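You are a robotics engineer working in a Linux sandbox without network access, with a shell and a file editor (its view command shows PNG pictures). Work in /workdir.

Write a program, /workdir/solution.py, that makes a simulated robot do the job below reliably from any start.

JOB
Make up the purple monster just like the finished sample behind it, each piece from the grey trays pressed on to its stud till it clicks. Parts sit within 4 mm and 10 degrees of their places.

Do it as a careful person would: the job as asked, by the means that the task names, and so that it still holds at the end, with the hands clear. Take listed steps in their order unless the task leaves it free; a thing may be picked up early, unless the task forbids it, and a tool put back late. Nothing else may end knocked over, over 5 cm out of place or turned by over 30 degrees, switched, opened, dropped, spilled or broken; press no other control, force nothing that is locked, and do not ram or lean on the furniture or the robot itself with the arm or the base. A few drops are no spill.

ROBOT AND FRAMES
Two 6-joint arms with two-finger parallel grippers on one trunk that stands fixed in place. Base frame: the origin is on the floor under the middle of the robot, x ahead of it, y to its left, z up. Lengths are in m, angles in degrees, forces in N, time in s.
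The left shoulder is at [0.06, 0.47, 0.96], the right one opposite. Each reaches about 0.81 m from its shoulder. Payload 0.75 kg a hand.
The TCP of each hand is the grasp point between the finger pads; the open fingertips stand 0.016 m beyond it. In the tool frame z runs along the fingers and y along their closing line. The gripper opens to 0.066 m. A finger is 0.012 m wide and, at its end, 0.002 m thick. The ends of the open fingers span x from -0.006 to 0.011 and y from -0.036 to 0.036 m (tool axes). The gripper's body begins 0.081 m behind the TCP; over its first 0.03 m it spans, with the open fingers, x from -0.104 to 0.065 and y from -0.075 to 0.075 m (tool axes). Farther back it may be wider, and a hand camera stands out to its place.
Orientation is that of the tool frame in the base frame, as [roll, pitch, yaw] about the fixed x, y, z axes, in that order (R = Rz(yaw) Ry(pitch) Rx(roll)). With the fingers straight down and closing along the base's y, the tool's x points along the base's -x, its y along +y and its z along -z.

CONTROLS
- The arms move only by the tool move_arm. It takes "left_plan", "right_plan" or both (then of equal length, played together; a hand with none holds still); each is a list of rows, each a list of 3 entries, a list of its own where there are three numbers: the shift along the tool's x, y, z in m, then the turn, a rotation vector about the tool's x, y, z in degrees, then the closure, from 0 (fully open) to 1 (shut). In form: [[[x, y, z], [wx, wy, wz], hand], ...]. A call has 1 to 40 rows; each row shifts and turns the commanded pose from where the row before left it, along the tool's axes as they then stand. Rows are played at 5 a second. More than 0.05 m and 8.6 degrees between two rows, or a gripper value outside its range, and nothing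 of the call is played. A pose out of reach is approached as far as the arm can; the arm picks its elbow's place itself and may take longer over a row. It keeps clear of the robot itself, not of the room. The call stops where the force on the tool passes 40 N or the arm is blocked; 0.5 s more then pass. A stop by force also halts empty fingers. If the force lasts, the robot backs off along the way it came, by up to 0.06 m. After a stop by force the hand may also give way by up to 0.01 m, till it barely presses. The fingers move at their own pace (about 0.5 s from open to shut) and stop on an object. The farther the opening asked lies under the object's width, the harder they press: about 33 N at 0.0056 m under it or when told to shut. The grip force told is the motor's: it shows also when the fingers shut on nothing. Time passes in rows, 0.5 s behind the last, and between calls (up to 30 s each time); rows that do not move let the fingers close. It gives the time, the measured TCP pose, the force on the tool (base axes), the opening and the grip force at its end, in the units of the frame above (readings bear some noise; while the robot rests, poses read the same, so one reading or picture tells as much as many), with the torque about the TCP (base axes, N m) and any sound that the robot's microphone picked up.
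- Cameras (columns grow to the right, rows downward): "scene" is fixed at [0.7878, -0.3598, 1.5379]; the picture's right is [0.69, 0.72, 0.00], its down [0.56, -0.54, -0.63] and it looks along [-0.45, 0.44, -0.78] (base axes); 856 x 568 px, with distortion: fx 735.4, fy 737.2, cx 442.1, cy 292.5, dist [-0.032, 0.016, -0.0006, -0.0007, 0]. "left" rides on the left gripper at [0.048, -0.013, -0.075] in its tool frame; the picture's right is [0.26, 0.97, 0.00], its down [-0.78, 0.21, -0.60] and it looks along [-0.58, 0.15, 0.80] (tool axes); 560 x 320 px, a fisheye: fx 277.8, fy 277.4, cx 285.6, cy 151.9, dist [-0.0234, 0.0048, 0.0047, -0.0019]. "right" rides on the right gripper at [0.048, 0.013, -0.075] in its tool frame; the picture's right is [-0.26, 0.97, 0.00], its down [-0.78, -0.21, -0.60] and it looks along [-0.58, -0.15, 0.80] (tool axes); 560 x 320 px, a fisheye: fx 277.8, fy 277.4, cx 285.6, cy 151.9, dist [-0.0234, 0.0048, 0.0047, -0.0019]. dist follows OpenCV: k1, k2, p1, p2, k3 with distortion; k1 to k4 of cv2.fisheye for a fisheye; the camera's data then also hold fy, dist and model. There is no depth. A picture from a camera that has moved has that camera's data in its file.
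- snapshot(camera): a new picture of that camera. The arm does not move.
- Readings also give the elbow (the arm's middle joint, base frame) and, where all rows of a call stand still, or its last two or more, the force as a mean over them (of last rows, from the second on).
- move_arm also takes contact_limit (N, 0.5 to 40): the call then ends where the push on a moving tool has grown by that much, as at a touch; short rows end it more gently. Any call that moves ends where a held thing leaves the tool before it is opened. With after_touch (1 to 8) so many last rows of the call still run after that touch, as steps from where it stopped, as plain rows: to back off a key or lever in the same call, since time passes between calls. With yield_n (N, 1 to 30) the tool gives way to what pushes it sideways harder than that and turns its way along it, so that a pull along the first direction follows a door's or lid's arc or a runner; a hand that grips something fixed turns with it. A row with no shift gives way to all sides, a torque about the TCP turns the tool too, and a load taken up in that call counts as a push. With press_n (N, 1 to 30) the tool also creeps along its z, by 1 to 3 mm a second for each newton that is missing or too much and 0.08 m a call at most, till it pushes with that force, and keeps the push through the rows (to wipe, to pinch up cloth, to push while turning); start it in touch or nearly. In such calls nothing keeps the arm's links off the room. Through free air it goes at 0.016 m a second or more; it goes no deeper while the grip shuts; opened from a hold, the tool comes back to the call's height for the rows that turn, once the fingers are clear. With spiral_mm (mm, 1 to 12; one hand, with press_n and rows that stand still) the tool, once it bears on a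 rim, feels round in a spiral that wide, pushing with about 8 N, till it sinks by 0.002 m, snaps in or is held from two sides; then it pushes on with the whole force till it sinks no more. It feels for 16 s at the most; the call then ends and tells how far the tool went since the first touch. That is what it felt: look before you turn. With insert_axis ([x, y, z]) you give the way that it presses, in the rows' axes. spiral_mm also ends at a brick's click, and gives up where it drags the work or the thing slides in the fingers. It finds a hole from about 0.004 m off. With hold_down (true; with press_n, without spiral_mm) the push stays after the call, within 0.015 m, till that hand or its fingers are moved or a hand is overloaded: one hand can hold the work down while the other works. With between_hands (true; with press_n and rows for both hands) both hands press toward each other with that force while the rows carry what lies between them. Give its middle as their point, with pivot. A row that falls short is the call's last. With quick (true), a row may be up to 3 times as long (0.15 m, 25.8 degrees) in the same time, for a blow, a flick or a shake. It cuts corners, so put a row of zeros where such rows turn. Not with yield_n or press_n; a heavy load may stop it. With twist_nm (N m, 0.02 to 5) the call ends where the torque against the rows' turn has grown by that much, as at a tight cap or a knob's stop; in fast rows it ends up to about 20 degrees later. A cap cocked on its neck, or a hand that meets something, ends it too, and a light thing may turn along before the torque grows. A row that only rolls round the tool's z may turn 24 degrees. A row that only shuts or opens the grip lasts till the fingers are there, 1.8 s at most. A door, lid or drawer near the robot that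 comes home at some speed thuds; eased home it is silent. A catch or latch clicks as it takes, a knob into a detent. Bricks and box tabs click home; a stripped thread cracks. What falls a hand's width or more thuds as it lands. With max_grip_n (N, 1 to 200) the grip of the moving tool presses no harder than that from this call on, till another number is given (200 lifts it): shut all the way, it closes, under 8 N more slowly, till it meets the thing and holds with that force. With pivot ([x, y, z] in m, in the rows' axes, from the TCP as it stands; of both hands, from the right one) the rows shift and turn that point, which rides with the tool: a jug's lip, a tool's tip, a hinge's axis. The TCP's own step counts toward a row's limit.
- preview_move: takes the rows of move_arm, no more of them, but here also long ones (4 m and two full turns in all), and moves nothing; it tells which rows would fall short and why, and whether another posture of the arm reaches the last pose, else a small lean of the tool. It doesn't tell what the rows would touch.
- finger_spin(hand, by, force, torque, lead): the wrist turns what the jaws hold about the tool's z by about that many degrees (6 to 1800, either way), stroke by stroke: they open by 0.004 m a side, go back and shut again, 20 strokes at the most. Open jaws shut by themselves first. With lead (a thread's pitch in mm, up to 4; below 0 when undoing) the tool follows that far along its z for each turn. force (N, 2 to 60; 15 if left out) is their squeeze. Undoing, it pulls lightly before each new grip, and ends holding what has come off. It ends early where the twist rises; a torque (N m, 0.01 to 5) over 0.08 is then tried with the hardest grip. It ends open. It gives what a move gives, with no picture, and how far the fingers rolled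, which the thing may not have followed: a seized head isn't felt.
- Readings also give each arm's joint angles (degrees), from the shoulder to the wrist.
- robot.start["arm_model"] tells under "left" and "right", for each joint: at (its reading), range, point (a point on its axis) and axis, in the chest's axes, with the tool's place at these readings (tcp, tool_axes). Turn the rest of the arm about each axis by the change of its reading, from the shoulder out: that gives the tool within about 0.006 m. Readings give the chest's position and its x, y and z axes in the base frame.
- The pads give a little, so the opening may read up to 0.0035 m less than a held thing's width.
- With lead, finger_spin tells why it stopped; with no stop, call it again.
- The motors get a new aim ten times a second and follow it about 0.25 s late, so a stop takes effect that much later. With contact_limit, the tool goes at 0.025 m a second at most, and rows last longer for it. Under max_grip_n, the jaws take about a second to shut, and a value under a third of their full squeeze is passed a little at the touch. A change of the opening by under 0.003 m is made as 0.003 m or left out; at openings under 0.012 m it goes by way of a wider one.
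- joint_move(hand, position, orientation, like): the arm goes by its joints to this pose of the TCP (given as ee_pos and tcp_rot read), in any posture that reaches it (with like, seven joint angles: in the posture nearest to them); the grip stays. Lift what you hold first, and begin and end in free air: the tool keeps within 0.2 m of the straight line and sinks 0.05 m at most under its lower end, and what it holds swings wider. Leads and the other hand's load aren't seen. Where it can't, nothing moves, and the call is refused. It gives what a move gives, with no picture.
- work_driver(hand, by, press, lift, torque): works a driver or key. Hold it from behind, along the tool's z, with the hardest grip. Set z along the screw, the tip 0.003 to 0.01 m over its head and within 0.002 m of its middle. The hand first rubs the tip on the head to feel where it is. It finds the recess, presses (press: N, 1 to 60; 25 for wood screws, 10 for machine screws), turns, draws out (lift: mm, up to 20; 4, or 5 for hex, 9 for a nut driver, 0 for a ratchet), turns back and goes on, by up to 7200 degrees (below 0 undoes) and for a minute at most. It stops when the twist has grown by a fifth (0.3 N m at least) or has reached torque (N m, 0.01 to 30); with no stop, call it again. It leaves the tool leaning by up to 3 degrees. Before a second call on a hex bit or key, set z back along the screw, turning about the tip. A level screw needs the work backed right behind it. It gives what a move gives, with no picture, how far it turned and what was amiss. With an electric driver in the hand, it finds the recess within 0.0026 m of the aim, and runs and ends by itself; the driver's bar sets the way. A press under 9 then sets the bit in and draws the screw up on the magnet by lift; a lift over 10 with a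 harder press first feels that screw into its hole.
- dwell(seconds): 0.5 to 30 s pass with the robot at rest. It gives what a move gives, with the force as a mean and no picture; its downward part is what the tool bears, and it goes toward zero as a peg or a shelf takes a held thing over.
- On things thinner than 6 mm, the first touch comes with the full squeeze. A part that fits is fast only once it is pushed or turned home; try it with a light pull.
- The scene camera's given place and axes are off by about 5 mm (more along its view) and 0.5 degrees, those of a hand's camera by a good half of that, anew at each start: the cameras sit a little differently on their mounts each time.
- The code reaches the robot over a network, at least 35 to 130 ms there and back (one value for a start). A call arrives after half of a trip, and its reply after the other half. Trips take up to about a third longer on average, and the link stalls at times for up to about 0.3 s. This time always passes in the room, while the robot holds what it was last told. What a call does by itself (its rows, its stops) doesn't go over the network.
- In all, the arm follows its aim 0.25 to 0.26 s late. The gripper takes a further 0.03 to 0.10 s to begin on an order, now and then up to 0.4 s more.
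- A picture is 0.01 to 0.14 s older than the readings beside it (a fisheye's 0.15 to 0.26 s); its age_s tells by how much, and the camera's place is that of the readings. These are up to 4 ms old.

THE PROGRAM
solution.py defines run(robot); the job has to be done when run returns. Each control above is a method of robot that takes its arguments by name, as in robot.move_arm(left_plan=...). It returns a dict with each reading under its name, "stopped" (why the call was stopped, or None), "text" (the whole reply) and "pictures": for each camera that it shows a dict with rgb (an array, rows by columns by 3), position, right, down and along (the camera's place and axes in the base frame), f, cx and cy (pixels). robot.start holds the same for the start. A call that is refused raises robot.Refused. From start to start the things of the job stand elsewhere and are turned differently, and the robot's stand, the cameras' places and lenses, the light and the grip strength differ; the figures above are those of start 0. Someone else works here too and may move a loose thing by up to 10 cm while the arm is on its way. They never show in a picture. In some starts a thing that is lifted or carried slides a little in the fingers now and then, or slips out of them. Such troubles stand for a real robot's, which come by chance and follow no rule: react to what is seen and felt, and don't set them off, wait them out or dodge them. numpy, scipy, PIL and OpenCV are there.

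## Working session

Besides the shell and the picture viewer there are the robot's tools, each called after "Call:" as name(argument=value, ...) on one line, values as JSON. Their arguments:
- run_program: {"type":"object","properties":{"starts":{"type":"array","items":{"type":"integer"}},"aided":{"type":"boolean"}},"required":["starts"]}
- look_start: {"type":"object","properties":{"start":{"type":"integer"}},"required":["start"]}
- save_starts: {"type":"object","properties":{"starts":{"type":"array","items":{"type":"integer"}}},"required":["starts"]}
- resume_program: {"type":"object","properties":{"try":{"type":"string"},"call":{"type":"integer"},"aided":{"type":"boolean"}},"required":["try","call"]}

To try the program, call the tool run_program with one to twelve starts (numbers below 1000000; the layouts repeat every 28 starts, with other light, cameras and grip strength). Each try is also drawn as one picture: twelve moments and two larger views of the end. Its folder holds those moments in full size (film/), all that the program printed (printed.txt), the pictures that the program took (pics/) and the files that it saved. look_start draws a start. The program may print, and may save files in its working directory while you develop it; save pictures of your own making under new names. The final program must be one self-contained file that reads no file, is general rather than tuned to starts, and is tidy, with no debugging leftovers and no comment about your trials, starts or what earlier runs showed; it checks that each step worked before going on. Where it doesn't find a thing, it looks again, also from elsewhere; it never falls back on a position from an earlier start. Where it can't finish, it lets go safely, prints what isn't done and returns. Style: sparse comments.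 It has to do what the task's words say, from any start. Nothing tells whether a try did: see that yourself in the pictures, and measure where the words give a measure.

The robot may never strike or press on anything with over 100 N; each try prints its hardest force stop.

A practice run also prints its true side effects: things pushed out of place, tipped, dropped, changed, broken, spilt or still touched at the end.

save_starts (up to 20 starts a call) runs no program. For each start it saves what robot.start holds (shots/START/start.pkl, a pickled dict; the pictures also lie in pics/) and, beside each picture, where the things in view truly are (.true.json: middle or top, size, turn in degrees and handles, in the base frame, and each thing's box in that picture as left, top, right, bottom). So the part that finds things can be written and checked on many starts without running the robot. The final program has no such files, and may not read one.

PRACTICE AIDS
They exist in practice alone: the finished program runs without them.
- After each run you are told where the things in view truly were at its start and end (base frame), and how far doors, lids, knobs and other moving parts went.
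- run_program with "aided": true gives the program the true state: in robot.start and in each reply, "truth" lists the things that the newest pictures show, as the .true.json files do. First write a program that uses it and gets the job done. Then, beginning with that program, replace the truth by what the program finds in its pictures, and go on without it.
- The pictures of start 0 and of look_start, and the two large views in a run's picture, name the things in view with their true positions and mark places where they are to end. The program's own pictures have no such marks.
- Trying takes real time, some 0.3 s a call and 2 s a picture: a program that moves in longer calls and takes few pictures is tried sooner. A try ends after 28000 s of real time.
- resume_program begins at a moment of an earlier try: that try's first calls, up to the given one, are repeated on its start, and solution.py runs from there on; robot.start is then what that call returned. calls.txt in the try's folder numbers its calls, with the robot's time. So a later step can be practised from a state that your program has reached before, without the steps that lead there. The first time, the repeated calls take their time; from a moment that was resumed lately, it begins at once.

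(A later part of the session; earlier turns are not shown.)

```bash
cd /workdir; grep -n "TROUBLE\|STOPPED\|CROWDED\|freeing\| shove " runs/041_start135/log.txt | head -80; ls runs | tail; wc -l src/*.py
```

```text
54:  27 shove left yellow-handed arm [<288 397 773 h-91 t0> <288 436 773 h-91 t0>]
60:  35 CROWDED yellow-handed arm False [288.2  456.79 764.71] [ 1.   -0.01 -0.03] gap -0.3
62:  37 shove left red-footed leg [<287 623 774 h89 t0> <286 584 774 h89 t0>]
68:  45 CROWDED red-footed leg False [285.6  561.33 767.5 ] [ 1.   -0.01 -0.06] gap 0.7
70:  47 shove left first horn [<390 587 775 h47 t10> <344 538 775 h47 t10>]
77:  55 CROWDED first horn False [319.89 519.44 763.51] [-0.34 -0.94  0.06] gap -2.5
80:  58 shove right first ear [<341 -49 774 h97 t0> <335 -8 774 h97 t0>]
87:  69 CROWDED first ear False [334.98   9.84 764.94] [ 0.99  0.04 -0.13] gap -1.2
91:  73 shove right orange button [<275 -163 775 h97 t10> <270 -120 775 h97 t10>]
98:  82 CROWDED orange button False [ 266.23 -105.44  765.49] [-0.53  0.82  0.23] gap 0.7
100:  84 shove right big eye [<355 -158 774 h97 t0> <349 -118 774 h97 t0>]
106:  92 CROWDED big eye False [ 348.36 -100.72  766.01] [-0.04 -0.01  1.  ] gap -0.4
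109:  94 shove right blue button [<262 -7 775 h7 t15> <268 -49 775 h7 t15>]
117: 102 CROWDED blue button False [260.75 -63.96 760.75] [-0.09  0.05  0.99] gap 2.4
135: 116  freeing red-handed arm
137: 116  shove left red-footed leg [<249 559 772 h-1 t15> <305 559 772 h-1 t15>]
139: 121   STOPPED stopped in row 7 (left hand): the force on the tool passed its limit at 41 N (the readings are from after the stop); the commanded pose is now the measured one
140: 121   TROUBLE the left arm stopped: stopped in row 7 (left hand): the force on the tool passed its limit at 41 N (the readings are from after the stop); the commanded pose is now the measured one
149: 127  freeing red-handed arm
151: 127  shove left red-footed leg [<249 559 772 h-3 t15> <305 557 772 h-3 t15>]
153: 131   STOPPED stopped in row 7 (left hand): the force on the tool passed its limit at 41 N (the readings are from after the stop); the commanded pose is now the measured one
154: 131   TROUBLE the left arm stopped: stopped in row 7 (left hand): the force on the tool passed its limit at 41 N (the readings are from after the stop); the commanded pose is now the measured one
163: 137  freeing red-handed arm
165: 137  shove left red-footed leg [<248 560 773 h-4 t15> <304 556 773 h-4 t15>]
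390: 372  freeing yellow-handed arm
392: 372  shove left yellow-footed leg [<253 479 773 h1 t0> <309 480 773 h1 t0>]
395: 377   STOPPED stopped in row 14 (left hand): the force on the tool passed its limit at 40 N (the readings are from after the stop); the commanded pose is now the measured one
396: 377   TROUBLE the left arm stopped: stopped in row 14 (left hand): the force on the tool passed its limit at 40 N (the readings are from after the stop); the commanded pose is now the measured one
714: 734    TROUBLE the orange button was not found
796: 803    TROUBLE the fingers missed the first small eye
815: 826    TROUBLE the fingers missed the first small eye
834: 849    TROUBLE the fingers missed the first small eye
853: 872    TROUBLE the fingers missed the first small eye
926: 963   TROUBLE the orange button was not found
944: 982    TROUBLE the fingers missed the first small eye
963:1005    TROUBLE the fingers missed the first small eye
982:1028    TROUBLE the fingers missed the first small eye
1001:1051    TROUBLE the fingers missed the first small eye
1036:1109   TROUBLE the orange button was not found
1055:1128    TROUBLE the fingers missed the first small eye
1074:1151    TROUBLE the fingers missed the first small eye
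1093:1174    TROUBLE the fingers missed the first small eye
1114:1197    TROUBLE the fingers missed the first small eye
038_start135
039_start130
039_start132
039_start135
040_start135
041_start103
041_start130
041_start132
041_start135
rep
   284 src/a_geometry.py
   140 src/b_vision.py
   110 src/c_belief.py
   247 src/d_arm.py
   225 src/e_things.py
   249 src/f_sight.py
   177 src/g_world.py
   424 src/h_plan.py
   412 src/i_job.py
  2268 total
```

```bash
cd /workdir; cat src/h_plan.py
```

```text
# ---------------------------------------------------------------- planning

NO_WAY = np.inf, None
TILTS = np.array([0, 10, 20, -15, 30, 37, -30, 45, 52, -45]) * DEG
TIP_CORNER = FINGERTIP[1]
PIN_OPENING = 0.025
SHOVE_OPENING = 0.008


def backed(T, distance):
    """The pose drawn back between straight up and along the fingers."""
    return shifted(T, distance * unit(EZ - T[:3, 2]))


def before_stud(T, axis):
    return backed(shifted(T, 0.02 * axis), 0.05 - 0.025 * abs(axis[2]))


def pins_behind(stud):
    """The pins of the face that lie well behind a stud of the body's side, near its axis."""
    _, aside, along = apply(inverse(stud), FACE_PINS).T
    return FACE_PINS[(np.abs(aside) < 0.03) & (along < -0.045)]


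def over(value, limit, scale):
    return (max(value - limit, 0) / scale) ** 2


def strain(q):
    _, _, elbow, forearm, pitch, roll = np.degrees(q)
    return over(45, elbow, 18) + over(abs(forearm), 0, 90) + over(25, pitch, 15) + (roll / 170) ** 4


def slant(T):
    return over(np.arccos(np.clip(-T[2, 2], -1, 1)), 0, 25 * DEG) * (2 if T[2, 0] > 0 else 1)


def crowding(gap, wanted=8 * MM):
    return over(wanted, gap, 3 * MM) if gap > -2 * MM else np.inf


def cheapest(costs, points, count):
    """The indices of the cheapest points that do not lie close together."""
    costs, chosen = np.array(costs), []
    while len(chosen) < count and np.isfinite(costs).any():
        chosen.append(costs.argmin())
        costs[norm(points - points[chosen[-1]]) < 0.022] = np.inf
    return chosen


class Room:
    """What one arm has to keep clear of, with its fingers open so far and its load."""

    def __init__(self, arm, width, *balls, load=None):
        self.arm, self.balls, self.load = arm, np.concatenate(balls), load
        fingers = [(solid, offset, 0 if solid.colours else 4 * MM) for solid, offset in hand_parts(width)]
        self.parts = fingers + [(solid, np.zeros(3), 5 * MM) for solid in HOUSING]

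    def clearance(self, q):
        T, links = self.arm.posture(q)
        balls = moved(inverse(T), self.balls)
        gaps = [gap_between(links, self.balls[self.balls[:, 2] + self.balls[:, 3] > links[:, 2].min() - 0.09])]
        for solid, offset, margin in self.parts:
            gaps.append((solid.outside(balls[:, :3] - offset) - balls[:, 3]).min(initial=1.0) - margin)
            gaps.append(apply(T, solid.points + offset)[:, 2].min() - TABLE_Z + 6 * MM - 3 * margin)
        if self.load is not None:
            gaps.append(gap_between(self.load, balls))
        return min(gaps)

    def cost(self, poses, wanted=8 * MM):
        worst = 0
        for T in poses:
            q = self.arm.solve(T)
            if q is None:
                return np.inf
            worst = max(worst, strain(q) + crowding(self.clearance(q), wanted))
        return worst

    def choose(self, options, bound=np.inf, wanted=8 * MM):
        """The cheapest of options (cost so far, poses that the hand passes, what to return)."""
        best = bound, None
        for cost, poses, label in sorted(options, key=first_item):
            if cost + 0.03 >= best[0]:
                break
            cost += self.cost(poses, wanted)
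            if cost < best[0]:
                best = cost, label
        return NO_WAY if best[1] is None else best


class Planner(World):
    """Chooses views, grasps, places and ways."""

    def way_to(self, arm, goal, width):
        """Readings along a free way to a pose."""
        load = moved(arm.load.T, arm.load.balls) if arm.load else None
        room = Room(arm, width, self.obstacles(), arm.other.balls(arm.other.q, arm.other.width), load=load)
        start, end = arm.world, arm.reach(goal)
        wanted = min(0.015, room.clearance(arm.q), room.clearance(end)) - 1 * MM
        best = min(wanted, 0) - 3 * MM, None
        for pull, height in product((0, 0.05, 0.12, 0.2), (0, 0.09, 0.13, 0.19, 0.28)):
            vias = [shifted(T, EZ * max(TABLE_Z + height - T[2, 3], 0) - pull * level(heading(T[:3, 3] - arm.shoulder)))
                    for T in (start, goal)]
            stops = [arm.q] + [arm.solve(T, 5 * DEG) for T in vias] + [end]
            if any(q is None for q in stops):
                continue
            path = []
            for a, b in zip(stops, stops[1:]):
                count = int(np.max(np.abs(b - a) / DEG / [2.5, 3, 4, 6, 6, 7]) + 0.9)
                path += list(np.linspace(a, b, count + 1)[1:]) + [b]
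            gap = 1.0
            for q in path:
                gap = min(gap, room.clearance(q))
                if gap <= best[0]:
                    break
            else:
                best = gap, path
            if best[0] >= wanted:
                break
        if best[1] is None:
            raise Trouble(f'no free way for the {arm.side} arm')
        return best[1]

    def viewpoint(self, arm, point, distance, askew, incline):
        lens = arm.camera.T[:3, 3]
        line = unit(np.array([-0.25 if arm.load else -0.35, -6 * lens[1], 0.93]))
        options = []
        for tilt, spin in product(range(0, 61, 10), range(-150, 151, 15)):
            R = lean(heading(point - arm.shoulder) + spin * DEG, tilt * DEG)
            T = pose(R, point - R @ (lens + distance * line))
            options.append((((tilt - incline) / 30) ** 2 + ((spin - askew) / 25) ** 2, [T], T))
        return Room(arm, FULL_WIDTH, self.obstacles()).choose(options, wanted=0.025)[1]

    def grasps(self, arm, piece, T, *ignored, makeshift=False):
        """For each way in which the piece at T can sit in the hand: cost, direction and tilt of the best grasp."""
        room = Room(arm, piece.width + 12 * MM, self.obstacles(piece, *ignored))
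        if abs(T[2, 2]) < 0.97:
            groups = heading(T[:3, 2]) + np.array([[0], [np.pi]])
        elif piece.cross is None:
            groups = [heading(T[:3, 3] - arm.shoulder) + wrap(np.arange(18) * 20 * DEG)]
        else:
            groups = heading(T[:3, 3] - arm.shoulder) + wrap(np.arange(-3, 21).reshape(4, 6).T * 15 * DEG)
        found = []
        for tilt, directions, knack in product(TILTS, groups, piece.makeshifts() if makeshift else [(0, 0)]):
            poses = [piece.grasp(T, direction, tilt, *knack) for direction in directions]
            cost, direction = room.choose([(slant(G) + 0.1 * abs(d - directions[0]), (G, backed(G, 0.06)), d)
                                           for d, G in zip(directions, poses)])
            if direction is not None:
                found.append((cost + abs(knack[0]), direction, tilt, *knack))
        return sorted(found)

    def placing(self, arm, piece, held, rest=None, bound=np.inf):
        """The best pose of the hand to bring a held piece on to its stud, or to rest at a pose."""
        if rest is None:
            target, balls = self.body.world @ piece.stud, [moved(self.body.world, self.body.core)]
            balls += [self.obstacles(self.body, piece)] + [moved(p.world, p.balls) for p in self.pieces if p.fixed]
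            if abs(held[1, 2]) > 0.2 or (not piece.on_top and (arm is self.right or held[0, 2] > 0)):
                return NO_WAY
        else:
            target, balls = rest, [self.obstacles(piece)]
        axis, options = target[:3, 2], []
        first = aligned(lean(heading(target[:3, 3] - arm.shoulder), 0), held[:3, 2], axis)
        if abs(axis[2]) < 0.9:
            first = turn(axis * swing(axis, first[:, 2], -EZ)) @ first
        crossed = rest is None and piece.cross is not None
        if crossed:
            first = turn(axis * piece.twist(first @ held[:3, :3], target)) @ first
        for k, spin in enumerate(wrap(np.arange(24) * 15 * DEG)):
            R = turn(axis * spin) @ first
            T = pose(R, target[:3, 3] - R @ held[:3, 3])
            if R[2, 2] < -0.5 and abs(R[2, 1]) < 0.3:
                cost = slant(T) + 0.1 * abs(spin) + 15 * (crossed and k % 6 > 0)
                options.append((cost, (T, before_stud(T, axis * (rest is None))), T))
        cost, T = Room(arm, piece.width + 8 * MM, *balls).choose(options, bound)
        if T is not None and rest is None and not piece.on_top and slant(T) > 0.1:
            cost += 2 * slant(T) + over(self.holding(piece, self.body.world, (T, before_stud(T, axis)))[0], 4, 2)
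        return (cost, T) if cost < bound else NO_WAY

    def carry(self, arm, piece, T, grasps, rest=None, bound=np.inf):
        """The cheapest of these grasps for taking the piece from T to its stud, or to rest."""
        best = bound, None
        for cost, *grasp in grasps:
            if cost < best[0]:
                cost += self.placing(arm, piece, inverse(piece.grasp(T, *grasp)) @ T, rest, best[0] - cost)[0]
                best = min(best, (cost, grasp), key=first_item)
        return NO_WAY if best[1] is None else best

    def free_spots(self, arm, piece):
        """A few free places for a piece that both this arm and the left one reach, with their costs."""
        X = corners(range(150, 700, 15), range(-450, 750, 15), [1000 * TRAY_Z])
        X = X[self.field.outside(X) < -0.03]
        X[:, 2] = self.ground(X)
        balls = self.obstacles(piece)
        gaps = (cdist(X + 0.01 * EZ, balls[:, :3]) - balls[:, 3]).min(1) - piece.anchor[2]
        costs = np.array([over(0.035, gap, 0.012) + 1.5 * (x[2] < TRAY_Z) + 2 * norm(x - piece.middle)
                          + sum(over(norm((x - a.shoulder)[:2]), 0.53, 0.06) for a in (arm, self.left))
                          for x, gap in zip(X, gaps)])
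        costs += 30 * sum(norm(X - used) < 0.025 for used in piece.stopovers)
        return [(costs[k] / 3, X[k]) for k in cheapest(np.where(gaps > 0.012, costs, np.inf), X, 4)]

    def rests(self, arm, piece):
        """Poses to set a piece down in, with their costs: as it goes on, else turned half way there, else anyhow."""
        lying = [(0 if not piece.on_top else 12, R) for R in piece.tilted(90, 8)]
        postures = [(0, np.eye(3))] + lying if piece.on_top else lying
        if piece is arm.load:
            postures += [(60, R @ DOWN @ piece.T[:3, :3]) for R in headings(4)]
        return sorted(((cost + more, piece.resting(R, X)) for cost, X in self.free_spots(arm, piece)
                       for more, R in postures), key=first_item)

    def stopover(self, arm, piece, bring, bound=np.inf):
        """The best rest from which the left hand goes on; bring(rest, bound) gives a cost and a way to get there."""
        best = bound, None
        for cost, rest in self.rests(arm, piece):
            more, way = bring(rest, best[0] - cost)
            if way is not None:
                grasps = self.grasps(self.left, piece, rest)
                if grasps:
                    fetch = grasps[0][0]
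                else:
                    fetch = 40 + min([40] + [grasp[0] for grasp in self.grasps(self.left, piece, rest, self.body)])
                cost += more + min(self.carry(self.left, piece, rest, grasps)[0], fetch + 15 * (1 + (arm is self.left)))
                best = min(best, (cost, way), key=first_item)
        return NO_WAY if best[1] is None else best

    def route(self, piece, makeshift=False):
        """Which hand takes the piece and how, and whether it can put it straight on; None if neither can."""
        T = piece.world
        grasps = {arm: self.grasps(arm, piece, T, makeshift=makeshift) for arm in self.arms}
        routes = [(*self.carry(arm, piece, T, grasps[arm]), arm, True) for arm in self.arms]
        for arm in self.arms:
            bound = min(route[0] for route in routes) - 2.5
            if bound > 0 and grasps[arm]:
                cost, grasp = self.stopover(arm, piece, partial(self.carry, arm, piece, T, grasps[arm]), bound)
                routes.append((cost + 2.5, grasp, arm, False))
        _, grasp, arm, direct = min(routes, key=first_item)
        if grasp is not None:
            return arm, grasp, direct
        self.unfence(piece, 0.07)
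        return None if makeshift else self.route(piece, True)

    def slides(self, piece):
        """Free ways to slide a piece or one of its neighbours: the cost, which piece and its shift."""
        own, found = moved(piece.world, piece.balls), []
        for other in self.pieces:
            balls, standing, axis = moved(other.world, other.balls), self.obstacles(other), other.world[:3, 2]
            if not other.parent and not other.lost and gap_between(balls, own) < 0.02:
                for angle, far in product(np.arange(12) * 30 * DEG, (0.02, 0.035, 0.05)):
                    shift = far * level(heading(axis) + angle)
                    gaps = [gap_between(moved(pose(p=part), balls), standing) for part in np.linspace(0, shift, 7)]
                    if min(gaps) > min(gaps[0], 0) - 1.5 * MM:
                        astray = over(self.field.outside(other.middle + shift), -0.02, 0.015)
                        found.append((20 * far + 3 * abs(np.sin(angle)) * norm(axis[:2]) + astray, other, shift))
        return sorted(found, key=first_item)

    def pushing(self, arm, piece, shift):
        """How a hand best slides a piece along with its fingertips: the cost, and its first and last pose."""
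        skin, way, options = apply(piece.world, piece.skin), unit(shift), []
        X = piece.middle - way * (((piece.middle - skin) @ way).max() + 0.014)
        room = Room(arm, SHOVE_OPENING, self.obstacles())
        for spin, tilt in product((0, 180, 90, -90), TILTS):
            A = pinch(X, skin[:, 2].min() + 3.5 * MM, heading(way) + spin * DEG, tilt)
            B = shifted(A, shift + 6 * MM * way)
            cost = room.cost([A, backed(A, 0.04)], 4 * MM) + slant(A) + (spin % 180 > 0)
            options.append((cost, (between(A, B, 0.5), B, backed(B, 0.045)), (A, B)))
        return Room(arm, SHOVE_OPENING, self.obstacles(piece)).choose(options, wanted=4 * MM)

    def freeing(self, piece):
        """The best push to free a hemmed-in piece: the arm, the piece that it pushes and the hand's two poses."""
        best = NO_WAY
        for cost, other, shift in self.slides(piece):
            if cost + 1 >= best[0]:
                break
            before, other.T = other.T, shifted(other.T, shift)
            cost += min([np.inf] + [grasp[0] for arm in self.arms for grasp in self.grasps(arm, piece, piece.world)])
            other.T = before
            for arm in self.arms:
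                if cost < best[0]:
                    more, poses = self.pushing(arm, other, shift)
                    best = min(best, (cost + more, (arm, other, poses)), key=first_item)
        if best[1] is None:
            raise Trouble(f'no hand can take the {piece.name}')
        return best[1]

    def holding(self, piece, W, left_poses, bound=np.inf):
        """How the right hand best holds the body at W by a pin while the left pushes a piece on: cost and pose."""
        arm, options = self.right, []
        balls = [self.left.balls(q, piece.width + 8 * MM) for q in map(self.left.solve, left_poses) if q is not None]
        for pin in pins_behind(piece.stud):
            X, aside = apply(W, pin + 2.6 * MM * EZ), apply(inverse(piece.stud), pin)[1]
            overhang = over(self.field.outside(X), 0, 0.008)
            for tilt, spin in product((30, 38, 45, 52, 58), (0, -20, 20)):
                R = lean(heading(X - arm.shoulder) + spin * DEG, tilt * DEG)
                T = pose(R, X - R @ TIP_CORNER)
                if overhang < 5 and norm(apply(T, -0.2 * EZ) - arm.shoulder) < 0.6:
                    cost = overhang + (aside / 0.03) ** 2 + over(tilt, 30, 20) + (spin / 50) ** 2
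                    options.append((cost, (T, backed(T, 0.04)), T))
        balls = np.concatenate(balls + [self.obstacles(self.body), self.outline(W, self.body.core)])
        balls = balls[(balls[:, :3] - W[:3, 3]) @ unit(W[:3, 3] - arm.shoulder) < 0.1]
        return Room(arm, PIN_OPENING, balls).choose(options, bound)

    def outline(self, W, balls):
        """These spheres of the body and those of the pieces on it, were it to lie at W."""
        return moved(W, np.concatenate([balls] + [moved(p.stud, p.balls) for p in self.pieces if p.fixed]))

    def hindrance(self, piece):
        """A function that tells how much the body at a pose would be in the way of picking a piece up."""
        def cost(W):
            balls = self.outline(W, self.body.balls)
            return min([more + crowding(Room(arm, piece.width + 12 * MM, balls).clearance(q)) - least
                        for more, arm, q in ways] + [20 if ways else 0])

        arms = [] if not piece.known else [self.left] if piece.stopovers else self.arms
        ways = [(more, arm, arm.solve(piece.grasp(piece.world, *grasp))) for arm in arms
                for more, *grasp in self.grasps(arm, piece, piece.world, self.body)[:4]]
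        least = min(map(first_item, ways), default=0)
        return cost

    def station_cost(self, pieces, hindrances, W, bound=np.inf):
        """How well two hands can fetch these pieces and put them on with the body at W."""
        room = Room(self.left, pieces[0].width + 8 * MM, self.obstacles(self.body), self.outline(W, self.body.core))
        worst, fetching = 0, max(hindrance(W) for hindrance in hindrances)
        bound -= fetching
        for piece in pieces:
            S = W @ piece.stud
            T = piece.grasp(S, heading(S[:3, 2]), 0)
            poses = T, before_stud(T, S[:3, 2])
            cost = room.cost(poses)
            if max(cost, worst) < bound:
                cost += self.holding(piece, W, poses, bound - cost)[0]
            worst = max(worst, cost)
        return worst + fetching

    def station(self, pieces):
        """Where the body should lie for these pieces of one side; None if it lies well enough."""
        def rough_cost(W):
            side = abs(wrap(heading(W[:3, :3] @ axis) - 90 * DEG))
            stretch = norm((apply(W, holds) - self.right.shoulder)[:, :2]).max()
            return (crowding(gap_between(moved(W, balls), standing), 0.01) + over(side, 15 * DEG, 30 * DEG)
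                    + over(self.field.outside(W[:3, 3]), -0.055, 0.01)
                    + over(stretch, 0.65, 0.06) + over(stretch, 0.745, 0.01))

        now, axis, standing = self.body.world, pieces[0].stud[:3, 2], self.obstacles(self.body)
        holds = [min(pins_behind(piece.stud), key=axis.dot) for piece in pieces]
        coming = [moved(p.stud @ pose(p=gap * EZ), p.balls) for p in pieces for gap in (0, 0.012)]
        balls = self.outline(pose(), np.concatenate([self.body.balls] + coming))
        places = corners(range(200, 650, 10), range(-200, 600, 10), [1000 * TABLE_Z])
        places = places[(self.field.outside(places) < -0.03) & np.all([t.beyond(places) > 0.06 for t in self.trays], 0)]
        options = []
        for facing in range(30, 151, 15):
            poses = [pose(turn(EZ * (facing * DEG - heading(axis))), X) for X in places]
            costs = [rough_cost(W) + 3 * norm(W[:3, 3] - now[:3, 3]) for W in poses]
            options += [(costs[k], poses[k]) for k in cheapest(costs, places, 5)]
        work = partial(self.station_cost, pieces, [self.hindrance(piece) for piece in pieces])
        best = rough_cost(now) - 2.5 + (work(now) if rough_cost(now) < 32 else np.inf), None
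        for cost, W in sorted(options, key=first_item):
            if cost + 1 < best[0] and np.any(np.greater(apart(W, now), (8 * MM, 6 * DEG))):
                farther = shifted(W, 5 * MM * level(heading(W[:3, 3] - self.right.shoulder)))
                best = min(best, (cost + work(farther, best[0] - cost), W), key=first_item)
        if best[0] < np.inf:
            return best[1]
        if len(pieces) == 1:
            raise Trouble('there is no room to work on the body')
        return self.station(pieces[:1])

    def berth(self, piece):
        """Where the body should lie to free a piece that it hems in; None if it lies well enough."""
        def cost(W):
            return (hindrance(W) + min(crowding(gap_between(moved(W, balls), standing)), 20)
                    + over(self.field.outside(W[:3, 3]), -0.055, 0.015) + 40 * norm(W[:3, 3] - now[:3, 3]))

        now, hindrance = self.body.world, self.hindrance(piece)
        if hindrance(now) < 15:
            return None
        balls, standing = self.outline(pose(), self.body.balls), self.obstacles(self.body)
        best = min((shifted(now, far * R[:, 0]) for far in (0.02, 0.035, 0.05) for R in headings(16)), key=cost)
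        return best if cost(best) + 8 < cost(now) else None

    def track(self, goal):
        """Poses of the body along the freest way to a goal: it slides to a place, turns there and slides on."""
        def line(a, b):
            return list(np.linspace(a, b, int(np.max(np.abs(b - a) / [0.01, 0.01, 5 * DEG])) + 2)[1:])

        def cost(path):
            gaps = [gap_between(moved(W, balls), standing) for W in path]
            return sum(0.03 + 0.1 * over(6 * MM, gap, 2.5 * MM) + over(-2 * MM, gap, 1 * MM) for gap in gaps)

        now, standing, balls = self.body.world, self.obstacles(self.body), self.outline(pose(), self.body.balls)
        first = heading(now[:3, 0])
        spin = wrap(heading(goal[:3, 0]) - first)
        X = goal[:3, 3] + corners(range(-60, 61, 10), range(-100, 101, 10), [20])
        X = X[self.field.outside(X) < -0.035]
        roomy = X[np.argsort(norm(X - goal[:3, 3]) / 8 - (cdist(X, standing[:, :3]) - standing[:, 3]).min(1))[:3]]
        paths = []
        for last in (first + spin, first + spin - np.sign(spin) * 2 * np.pi):
            a, b = np.r_[now[:2, 3], first], np.r_[goal[:2, 3], last]
            for via in [now[:2, 3], goal[:2, 3], *roomy[:, :2]]:
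                c, d = np.r_[via, first], np.r_[via, last]
                paths += [line(a, c) + line(c, d) + line(d, b), line(a, c) + line(c, b)]
        return min(([pose(turn(EZ * yaw), [x, y, TABLE_Z]) for x, y, yaw in path] for path in paths), key=cost)

    def handle(self, path, pin):
        """How the left hand best takes the body by a pin, in the body's frame, and how far it gets along a path."""
        arm, now = self.left, self.body.world
        room, best = Room(arm, PIN_OPENING, self.obstacles(self.body)), (np.inf, None, 0)
        on_body = Room(arm, PIN_OPENING, self.obstacles(self.body), self.outline(now, np.zeros((0, 4))))
        for tilt, direction in product((0, 12, 24), np.arange(18) * 20):
            R, tip = lean(direction * DEG, tilt * DEG), TIP_CORNER - EX * (4.5 - tilt / 8) * MM
            held = pose(R, pin + 1.5 * MM * EZ - R @ tip)
            cost, done = on_body.cost([now @ held, backed(now @ held, 0.035)]), 0
            q = arm.solve(now @ held)
            for k in [*range(0, len(path) - 1, 3), len(path) - 1] if cost + tilt / 12 < best[0] else []:
                T = path[k] @ held
                more, before, q = room.cost([T]), q, arm.solve(T)
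                if more > 12 or np.abs(q - before).max() > 1 or arm.solve(backed(T, 0.045)) is None:
                    break
                cost, done = max(cost, more), k + 1
            cost += tilt / 12 + (8 + 20 * (1 - done / len(path))) * (done < len(path))
            if done and cost < best[0]:
                best = cost, held, done
        if best[1] is None:
            raise Trouble('the body cannot be taken hold of')
        return best[1:]
```

```bash
cd /workdir; cat src/i_job.py
```

```text
# ---------------------------------------------------------------- the job

# Each push aims the socket this far from home (mm) and leans on it with this force (N).
PUSHES = (3, 0), (1, 3), (0, 6), (0, 9), (0, 12), (0, 15), (0, 18), (0, 22), (0, 26), (0, 30), (0, 35)
# Where the socket is aimed in turn, along the line of sight and across it (mm).
AIMS = (0, 0), (0, 0), (1.8, 0), (-1.8, 0), (0, 1.8), (0, -1.8)
HOLD_FORCE = 18
PIN_WIDTHS = 3 * MM, 8 * MM
TIME_ALLOWED = 9000


class Job(Planner):
    def travel(self, arm, goal, opening=None):
        if not arm.in_step:
            arm.jump(arm.q)
        opening = None if arm.load else opening
        path = self.way_to(arm, goal, max(arm.width, opening or 0))
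        arm.follow(path, opening)
        if np.abs(arm.q - path[-1]).max() > 2.5 * DEG:
            arm.jump(path[-1])

    def park(self, arm):
        if not arm.parked:
            x = self.field.centre[0] - 0.07 if self.field else 0.26
            self.travel(arm, pose(DOWN, [x, 0.58 if arm is self.left else -0.45, 0.94 if self.field else 1.02]))
            arm.parked = True

    def view(self, point, distance, askew=None, arms=None, incline=0):
        """Looks at a point from a distance, with the handiest camera; gives the arm and its picture, if any."""
        for arm in arms or sorted(self.arms, key=lambda arm: (bool(arm.load), norm(point - arm.shoulder))):
            ahead = -np.degrees(heading(point - arm.shoulder))
            T = self.viewpoint(arm, point, distance, ahead if askew is None else askew, incline)
            if T is not None:
                self.park(arm.other)
                self.travel(arm, T, FULL_WIDTH)
                return arm, self.look(arm)
        return None, None

    def scan(self, things, centre, reach, distance, offsets):
        """Looks around a point till these things are found, or the views are used up."""
        for offset in offsets:
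            if any(thing.lost for thing in things):
                point = np.r_[centre[:2] + offset, TABLE_Z + 0.01]
                arm, view = self.view(point, distance)
                for thing in things:
                    if view and thing.lost:
                        self.spot(arm, view, thing, point, reach)

    def survey(self):
        """Finds the body, the sample and the trays, and learns how the arms and their cameras truly stand."""
        left, body = self.left, self.body
        self.park(self.right)
        for x, y in product((0.28, 0.2), (0.22, 0.1, 0.34, -0.02, 0.46)):
            T = pose(DOWN, [x, y, 1.1])
            if (body.lost or self.sample.lost) and left.solve(T) is not None:
                self.travel(left, T, FULL_WIDTH)
                view = self.look(left)
                if not body.lost or self.spot(left, view, body, np.array([x + 0.17, y, TABLE_Z]), 0.3):
                    if self.sample.lost and self.spot(left, view, self.sample, body.middle + 0.16 * EX, 0.17):
                        self.read_sample(left, view)
        if body.lost or self.sample.lost:
            raise Trouble('the body or the sample was not found')
        views = {left: ((0.28, -45), (0.22, 0), (0.28, 45)), self.right: ((0.3, 0), (0.21, 15))}
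        loose = sorted(self.pieces, key=lambda piece: piece.kind == 'big eye')
        for arm, tray, side in zip(self.arms, self.trays, (1, -1)):
            for distance, askew in views[arm]:
                self.view(body.middle, distance, askew, [arm])
            for offset in (0.32, 0.22, 0.42, 0.52):
                if tray.lost:
                    self.scan([tray], body.middle + [-0.04, side * offset, 0], 0.2, 0.42, [(0, 0)])
            if tray.lost:
                raise Trouble('a tray was not found')
            self.scan(loose, tray.middle, 0.15, 0.34, [(0, 0)])
        for tray in self.trays[::-1]:
            self.scan(loose, tray.middle, 0.17, 0.3, [(0, 0.06), (0, -0.06)])
        self.fence()

    def find(self, thing):
        """Looks for a missing thing where it last was, then around there, then all over the table."""
        around = [(0, 0)] + [0.11 * level(a)[:2] for a in np.arange(6) * 60 * DEG]
        distance = 0.24 if isinstance(thing, Piece) else 0.36
        if thing.known:
            self.scan([thing], thing.middle, 0.15, distance, around)
        everywhere = [(x, y) for x in (0, 0.13, -0.08) for y in np.arange(-0.48, 0.5, 0.16)]
        self.scan([thing], self.field.centre, 0.17, distance + 0.06, everywhere)
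        if thing.lost and isinstance(thing, Piece) and not thing.strayed:
            thing.strayed = True
            thing.tumble()
            self.find(thing)
        if thing.lost:
            thing.known = thing is self.body
            raise Trouble(f'the {thing.name} was not found')

    def study(self, piece):
        """Views a round piece from several sides, till one of its postures stands out."""
        axes, scores = np.array(piece.postures)[:, :, 2], []
        for askew in (0, 110, -110, 55, -55):
            before = piece.middle
            arm, view = self.view(before, 0.15, askew, incline=20)
            if piece.lost or view is None:
                raise Trouble(f'the {piece.name} was lost from sight')
            scores = scores * bool(norm(piece.middle - before) < 0.015) + [self.sight(arm, view).compare(piece)]
            total = np.sum(scores, 0)
            best = total.argmax()
            if len(scores) > 1 and total[best] - total[axes @ axes[best] < 0.8].max() > 2 * piece.width / MM:
                break
        piece.found_at(piece.turned_to(piece.postures[best]))
        self.settle(arm, view, [piece])
        lowest, ground = min(piece.skin, key=piece.world[2, :3].dot), self.ground(piece.middle)
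        if piece.tumbled and apply(piece.world, lowest)[2] < ground + 4 * MM:
            piece.tie([lowest], [EZ], ground, 0.5 * MM)
        piece.studied = True

    def grip(self, arm, thing, grasp, opening, widths):
        """Comes down on a thing, looking as it goes, and shuts the fingers; grasp() gives the hand's pose."""
        self.travel(arm, backed(grasp(), 0.055 if isinstance(thing, Piece) else 0.035), opening)
        self.look(arm, thing)
        arm.move(backed(grasp(), 0.022))
        self.look(arm, thing)
        G = grasp()
        arm.move(backed(G, 0.006), step=0.01)
        if arm.arrive(G, G[:3, 3] - backed(G, 1)[:3, 3], tolerance=1.2 * MM) < 4 * MM:
            arm.play([], 0, still=3)
            if widths[0] < arm.width < widths[1]:
                return
            arm.play([], opening, still=3)
        thing.doubt(10, 5)
        thing.tumble()
        raise Trouble(f'the fingers missed the {thing.name}')

    def take_hold(self, arm, thing, *how):
        self.park(arm.other)
        self.grip(arm, thing, *how)
        thing.hang_on(arm)
        arm.load, arm.clicked, thing.false_places = thing, False, []

    def let_go(self, arm):
        """Eases off, opens a little and draws back."""
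        arm.ease()
        self.unload(arm)
        arm.play([], arm.width + 10 * MM, still=3)
        arm.wobble.loosen(spread(0.3, 0.7))
        arm.move(backed(arm.world, 0.045), step=0.012)

    def pick(self, arm, piece, grasp):
        room = Room(arm, piece.width + 20 * MM, self.obstacles(piece))
        roomy = room.clearance(arm.reach(piece.grasp(piece.world, *grasp))) > 6 * MM
        opening = piece.width + (20 if roomy else 13) * MM
        widths = piece.width + np.array([-4.5, 7 if grasp[2] else 1.5]) * MM
        self.take_hold(arm, piece, lambda: piece.grasp(piece.world, *grasp), opening, widths)
        piece.studied = False
        piece.loosen(spread(np.array([3, 1, 3]), np.array([0.4, 2, 0.4])))
        centred = [piece.grip_point] * 2 if grasp[2] else [np.zeros(3), 2 * piece.anchor]
        piece.tie(np.array(centred), [EY, EY], 0, 0.15 * MM, arm)
        arm.move(backed(arm.world, 0.04), step=0.012)
        self.look(arm)

    def shed(self, arm, piece):
        """Lets go of a piece that sits badly in the hand, with the fingertips just over a free spot."""
        poses = [(cost, pinch(X, X[2] + 4 * MM, heading(X - arm.shoulder), 0))
                 for cost, X in self.free_spots(arm, piece)]
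        T = Room(arm, piece.width + 10 * MM, self.obstacles()).choose([(cost, [T], T) for cost, T in poses])[1]
        if T is None:
            raise Trouble(f'there is no place for the {piece.name}')
        self.travel(arm, backed(T, 0.035))
        arm.move(T, step=0.01)
        self.let_go(arm)
        piece.drop()

    def set_down(self, arm, piece):
        self.park(arm.other)
        T = self.stopover(arm, piece, partial(self.placing, arm, piece, piece.T))[1]
        if T is None:
            return self.shed(arm, piece)
        rest = T @ piece.T
        self.travel(arm, backed(T, 0.035))
        self.look(arm)
        R = aligned(T[:3, :3], piece.T[:3, 2], rest[:3, 2])
        T = pose(R, rest[:3, 3] - R @ piece.T[:3, 3])
        arm.move(shifted(T, 0.006 * EZ), step=0.01)
        arm.arrive(shifted(T, -1 * MM * EZ), -EZ, tolerance=3 * MM, tries=2)
        self.let_go(arm)
        piece.stopovers.append(piece.middle)
        self.look(arm)

    def shove(self, arm, piece, poses):
        """Slides a piece along with the fingertips, and looks where it has got to."""
        before = piece.middle
        self.park(arm.other)
        self.travel(arm, backed(poses[0], 0.04), SHOVE_OPENING)
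        self.look(arm, piece)
        start, end = (shifted(T, piece.middle - before) for T in poses)
        arm.move(backed(start, 0.008), step=0.01)
        arm.arrive(start, -EZ, tolerance=1.5 * MM, tries=2)
        piece.tumble()
        piece.T, piece.lost = shifted(piece.T, (end - start)[:3, 3]), True
        arm.move(end, step=0.005)
        arm.move(backed(end, 0.045), step=0.012)
        self.view(piece.middle, 0.2)

    def present(self, piece):
        """Slides and turns the body, by a pin of its face, till it lies well for a piece."""
        side = [p for p in self.pieces if p is not piece and not p.fixed and p.stud[:3, 2] @ piece.stud[:3, 2] > 0.9]
        for _ in range(5):
            goal = self.berth(piece) if piece.on_top else self.station([piece] + side)
            if goal is None:
                return
            path = self.track(goal)
            held, count = self.handle(path, piece.stud[:3, 3] if piece.on_top else min(FACE_PINS, key=norm))
            self.take_hold(self.left, self.body, lambda: self.body.world @ held, PIN_OPENING, PIN_WIDTHS)
            held = inverse(self.body.T)
            self.left.move(*[shifted(W @ held, 1 * MM * EZ) for W in path[:count]], step=0.015)
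            self.let_go(self.left)
            self.look(self.left)
            if self.body.lost:
                self.find(self.body)
        raise Trouble('the body does not come to lie right')

    def hold_down(self, piece, left_poses):
        """Takes the body by a pin of its face with the right hand, and presses it on the table."""
        arm, body = self.right, self.body
        T = self.holding(piece, body.world, left_poses)[1]
        if T is None:
            raise Trouble('the right hand cannot hold the body')
        held = inverse(body.world) @ T
        self.grip(arm, body, lambda: body.world @ held, PIN_OPENING, PIN_WIDTHS)
        touch, give = arm.aim + arm.rates(arm.q, -EZ) * 2 * MM, arm.give(-EZ, TIP_CORNER)
        arm.creep([touch + give * force for force in np.linspace(0, HOLD_FORCE, 7)])
        body.doubt(2, 2)

    def push(self, arm, piece, askew):
        """Pushes harder step by step, unless the piece turns askew; tells whether it clicked home."""
        axis = (self.body.world @ piece.stud)[:3, 2]
        start, away = arm.aim, self.misfit(piece)[2]
        rate, give = arm.rates(arm.q, -axis), arm.give(-axis, piece.T[:3, 3])
        for gap, force in PUSHES:
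            aim = start + rate * (away - gap * MM) + give * force
            arm.creep([(arm.aim + aim) / 2, aim])
            self.check_load(arm)
            if arm.clicked:
                return True
            if piece.kind == 'button':
                self.read_crosses(arm, arm.look())
            left = self.misfit(piece)[2]
            if (force >= 6 and left > 5.2 * MM) or left < -6 * MM or arm.force > 30 or askew():
                break
        arm.creep(np.linspace(arm.aim, start - rate * 4 * MM, 5)[1:])
        return arm.clicked

    def press_on(self, arm, piece, slack=5 * DEG):
        """Puts a held piece on its stud; it begins anew when a button's cross would be off by more than slack."""
        def goal(gap, aim=(0, 0)):
            S = body.world @ piece.stud
            R = aligned(body.world[:3, :3] @ hand, piece.T[:3, 2], S[:3, 2])
            across = unit(np.cross(S[:3, 2], S[:3, 3] - arm.camera.world[:3, 3]))
            offset = (aim[0] * np.cross(across, S[:3, 2]) + aim[1] * across) * MM + gap * S[:3, 2]
            return pose(R, S[:3, 3] + offset - R @ piece.T[:3, 3])

        def askew():
            return abs(piece.twist((goal(0) @ piece.T)[:3, :3], body.world @ piece.stud)) > slack

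        body, T = self.body, self.placing(arm, piece, piece.T)[1]
        if T is None:
            raise Trouble(f'the {piece.name} sits badly in the hand')
        hand, axis = body.world[:3, :3].T @ T[:3, :3], (body.world @ piece.stud)[:3, 2]
        self.travel(arm, before_stud(T, axis))
        self.look(arm, body)
        if not piece.on_top:
            self.hold_down(piece, (goal(0), arm.world))
        arm.move(shifted(goal(0.014), 0.004 * EZ), step=0.012)
        for aim in AIMS:
            for tries in range(4):
                self.look(arm, body)
                if askew():
                    return self.press_on(arm, piece, 1.4 * slack)
                off = apply(arm.world, piece.T[:3, 3]) - apply(goal(0.009, aim), piece.T[:3, 3])
                if tries == 3 or (tries and norm(np.cross(off, axis)) < 0.9 * MM):
                    break
                arm.arrive(goal(0.009, aim), -axis, piece.T[:3, 3])
            clicked = self.push(arm, piece, askew)
            body.doubt(1.5, 1.5)
            if clicked:
                return self.withdraw(arm, piece)
            piece.doubt(2, 1)
        piece.tumble()
        raise Trouble(f'the {piece.name} does not go on')

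    def withdraw(self, arm, piece):
        self.let_go(arm)
        if not piece.on_top:
            self.let_go(self.right)
            self.body.doubt(2, 2)
        self.look(arm)

    def recover(self):
        """Brings both hands into free air, whatever they were doing."""
        for arm in self.arms:
            with suppress(Trouble):
                arm.play([], still=2)
                self.check_load(arm)
            with suppress(Trouble):
                if arm.closure == 1 and (arm.clicked or not isinstance(arm.load, Piece)):
                    self.let_go(arm)
                elif arm.load and not self.body.missing and norm(self.misfit(arm.load)) < 0.012:
                    arm.move(shifted(arm.world, 0.012 * (self.body.world @ arm.load.stud)[:3, 2]), step=0.004)
            with suppress(Trouble):
                if arm.world[2, 3] < TABLE_Z + 0.09:
                    arm.move(backed(arm.world, 0.04), step=0.012)

    def get_ready(self):
        """Finds the big things that have been moved and empties the hands."""
        for thing in self.trays + [self.body]:
            if thing.lost and thing.known:
                self.find(thing)
        for arm in self.arms:
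            if arm.load:
                self.set_down(arm, arm.load)

    def advance(self, piece, look_again):
        """Takes a piece one stage on: on to its stud, or to where a hand can take it better."""
        self.get_ready()
        if (look_again or piece.kind == 'button') and not piece.lost:
            self.view(piece.middle, 0.2)
        if piece.lost:
            self.find(piece)
        self.unfence(piece, 0.04)
        if piece.ambiguous:
            self.study(piece)
        on_body = piece.middle[2] > TABLE_Z + BODY_TOP
        if not on_body:
            self.present(piece)
        if piece.ambiguous:
            self.study(piece)
        route = self.route(piece)
        if route is None:
            return self.shove(*self.freeing(piece))
        arm, grasp, direct = route
        self.pick(arm, piece, grasp)
        if direct and (piece.on_top or not on_body):
            self.press_on(arm, piece)
        else:
            self.set_down(arm, piece)

    def attempt(self, step, *arguments):
        """Runs a step and tells whether it went through; after trouble both hands are in free air."""
        try:
            step(*arguments)
        except Exception as trouble:
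            print(f'Trouble: {trouble}.')
            self.recover()
            return False
        return True

    def inspect(self):
        """Looks the monster over; a piece that shows to be off its stud has to be found and put on again."""
        unseen = [piece for piece in self.pieces if piece.fixed]
        for piece in unseen:
            piece.false_places = []
        for k, askew in enumerate((0, 50, -50, 0, 30, -30)):
            self.get_ready()
            if unseen:
                self.view(unseen[k % len(unseen)].middle if k else self.body.middle, 0.17 if k else 0.2, askew)
                unseen = [piece for piece in unseen if piece not in self.seen]
        for piece in unseen:
            if len(piece.false_places) > 1:
                piece.drop()

    def sides(self):
        """One arm's side, the horns, the other side and the legs, so that the body turns one way."""
        def rank(piece):
            x, y, _ = piece.stud[:3, 2].round()
            return {(first, 0): 0, (0, 1): 1, (-first, 0): 2, (0, -1): 3}[x, y], piece.kind == 'ear'

        first = 1 if self.body.world[1, 0] > 0 else -1
        return sorted((piece for piece in self.pieces if not piece.on_top), key=rank)

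    def put_on(self, pieces):
        for _ in range(3):
            for piece in pieces:
                troubles = 0
                for _ in range(8):
                    if piece.fixed or troubles >= (4 if piece.known else 1) or self.left.time > TIME_ALLOWED:
                        break
                    troubles += not self.attempt(self.advance, piece, troubles > 0)
            if self.attempt(self.inspect) and all(piece.fixed for piece in pieces):
                return

    def work(self):
        if any(self.attempt(self.survey) for _ in range(3)):
            self.put_on(self.sides())
            self.put_on([piece for piece in self.pieces if piece.on_top])

    def finish(self):
        """Puts down whatever is still held and takes both hands away."""
        self.recover()
        for arm in self.arms:
            for _ in range(2):
                if arm.load:
                    self.attempt(self.set_down, arm, arm.load)
            any(self.attempt(self.park, arm) for _ in range(2))


def run(robot):
    job = Job(robot)
    try:
        job.work()
    finally:
        job.finish()
    left_over = [piece.name for piece in job.pieces if not piece.fixed]
    print('Not done: ' + ', '.join(left_over) if left_over else 'All pieces are on.')
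```

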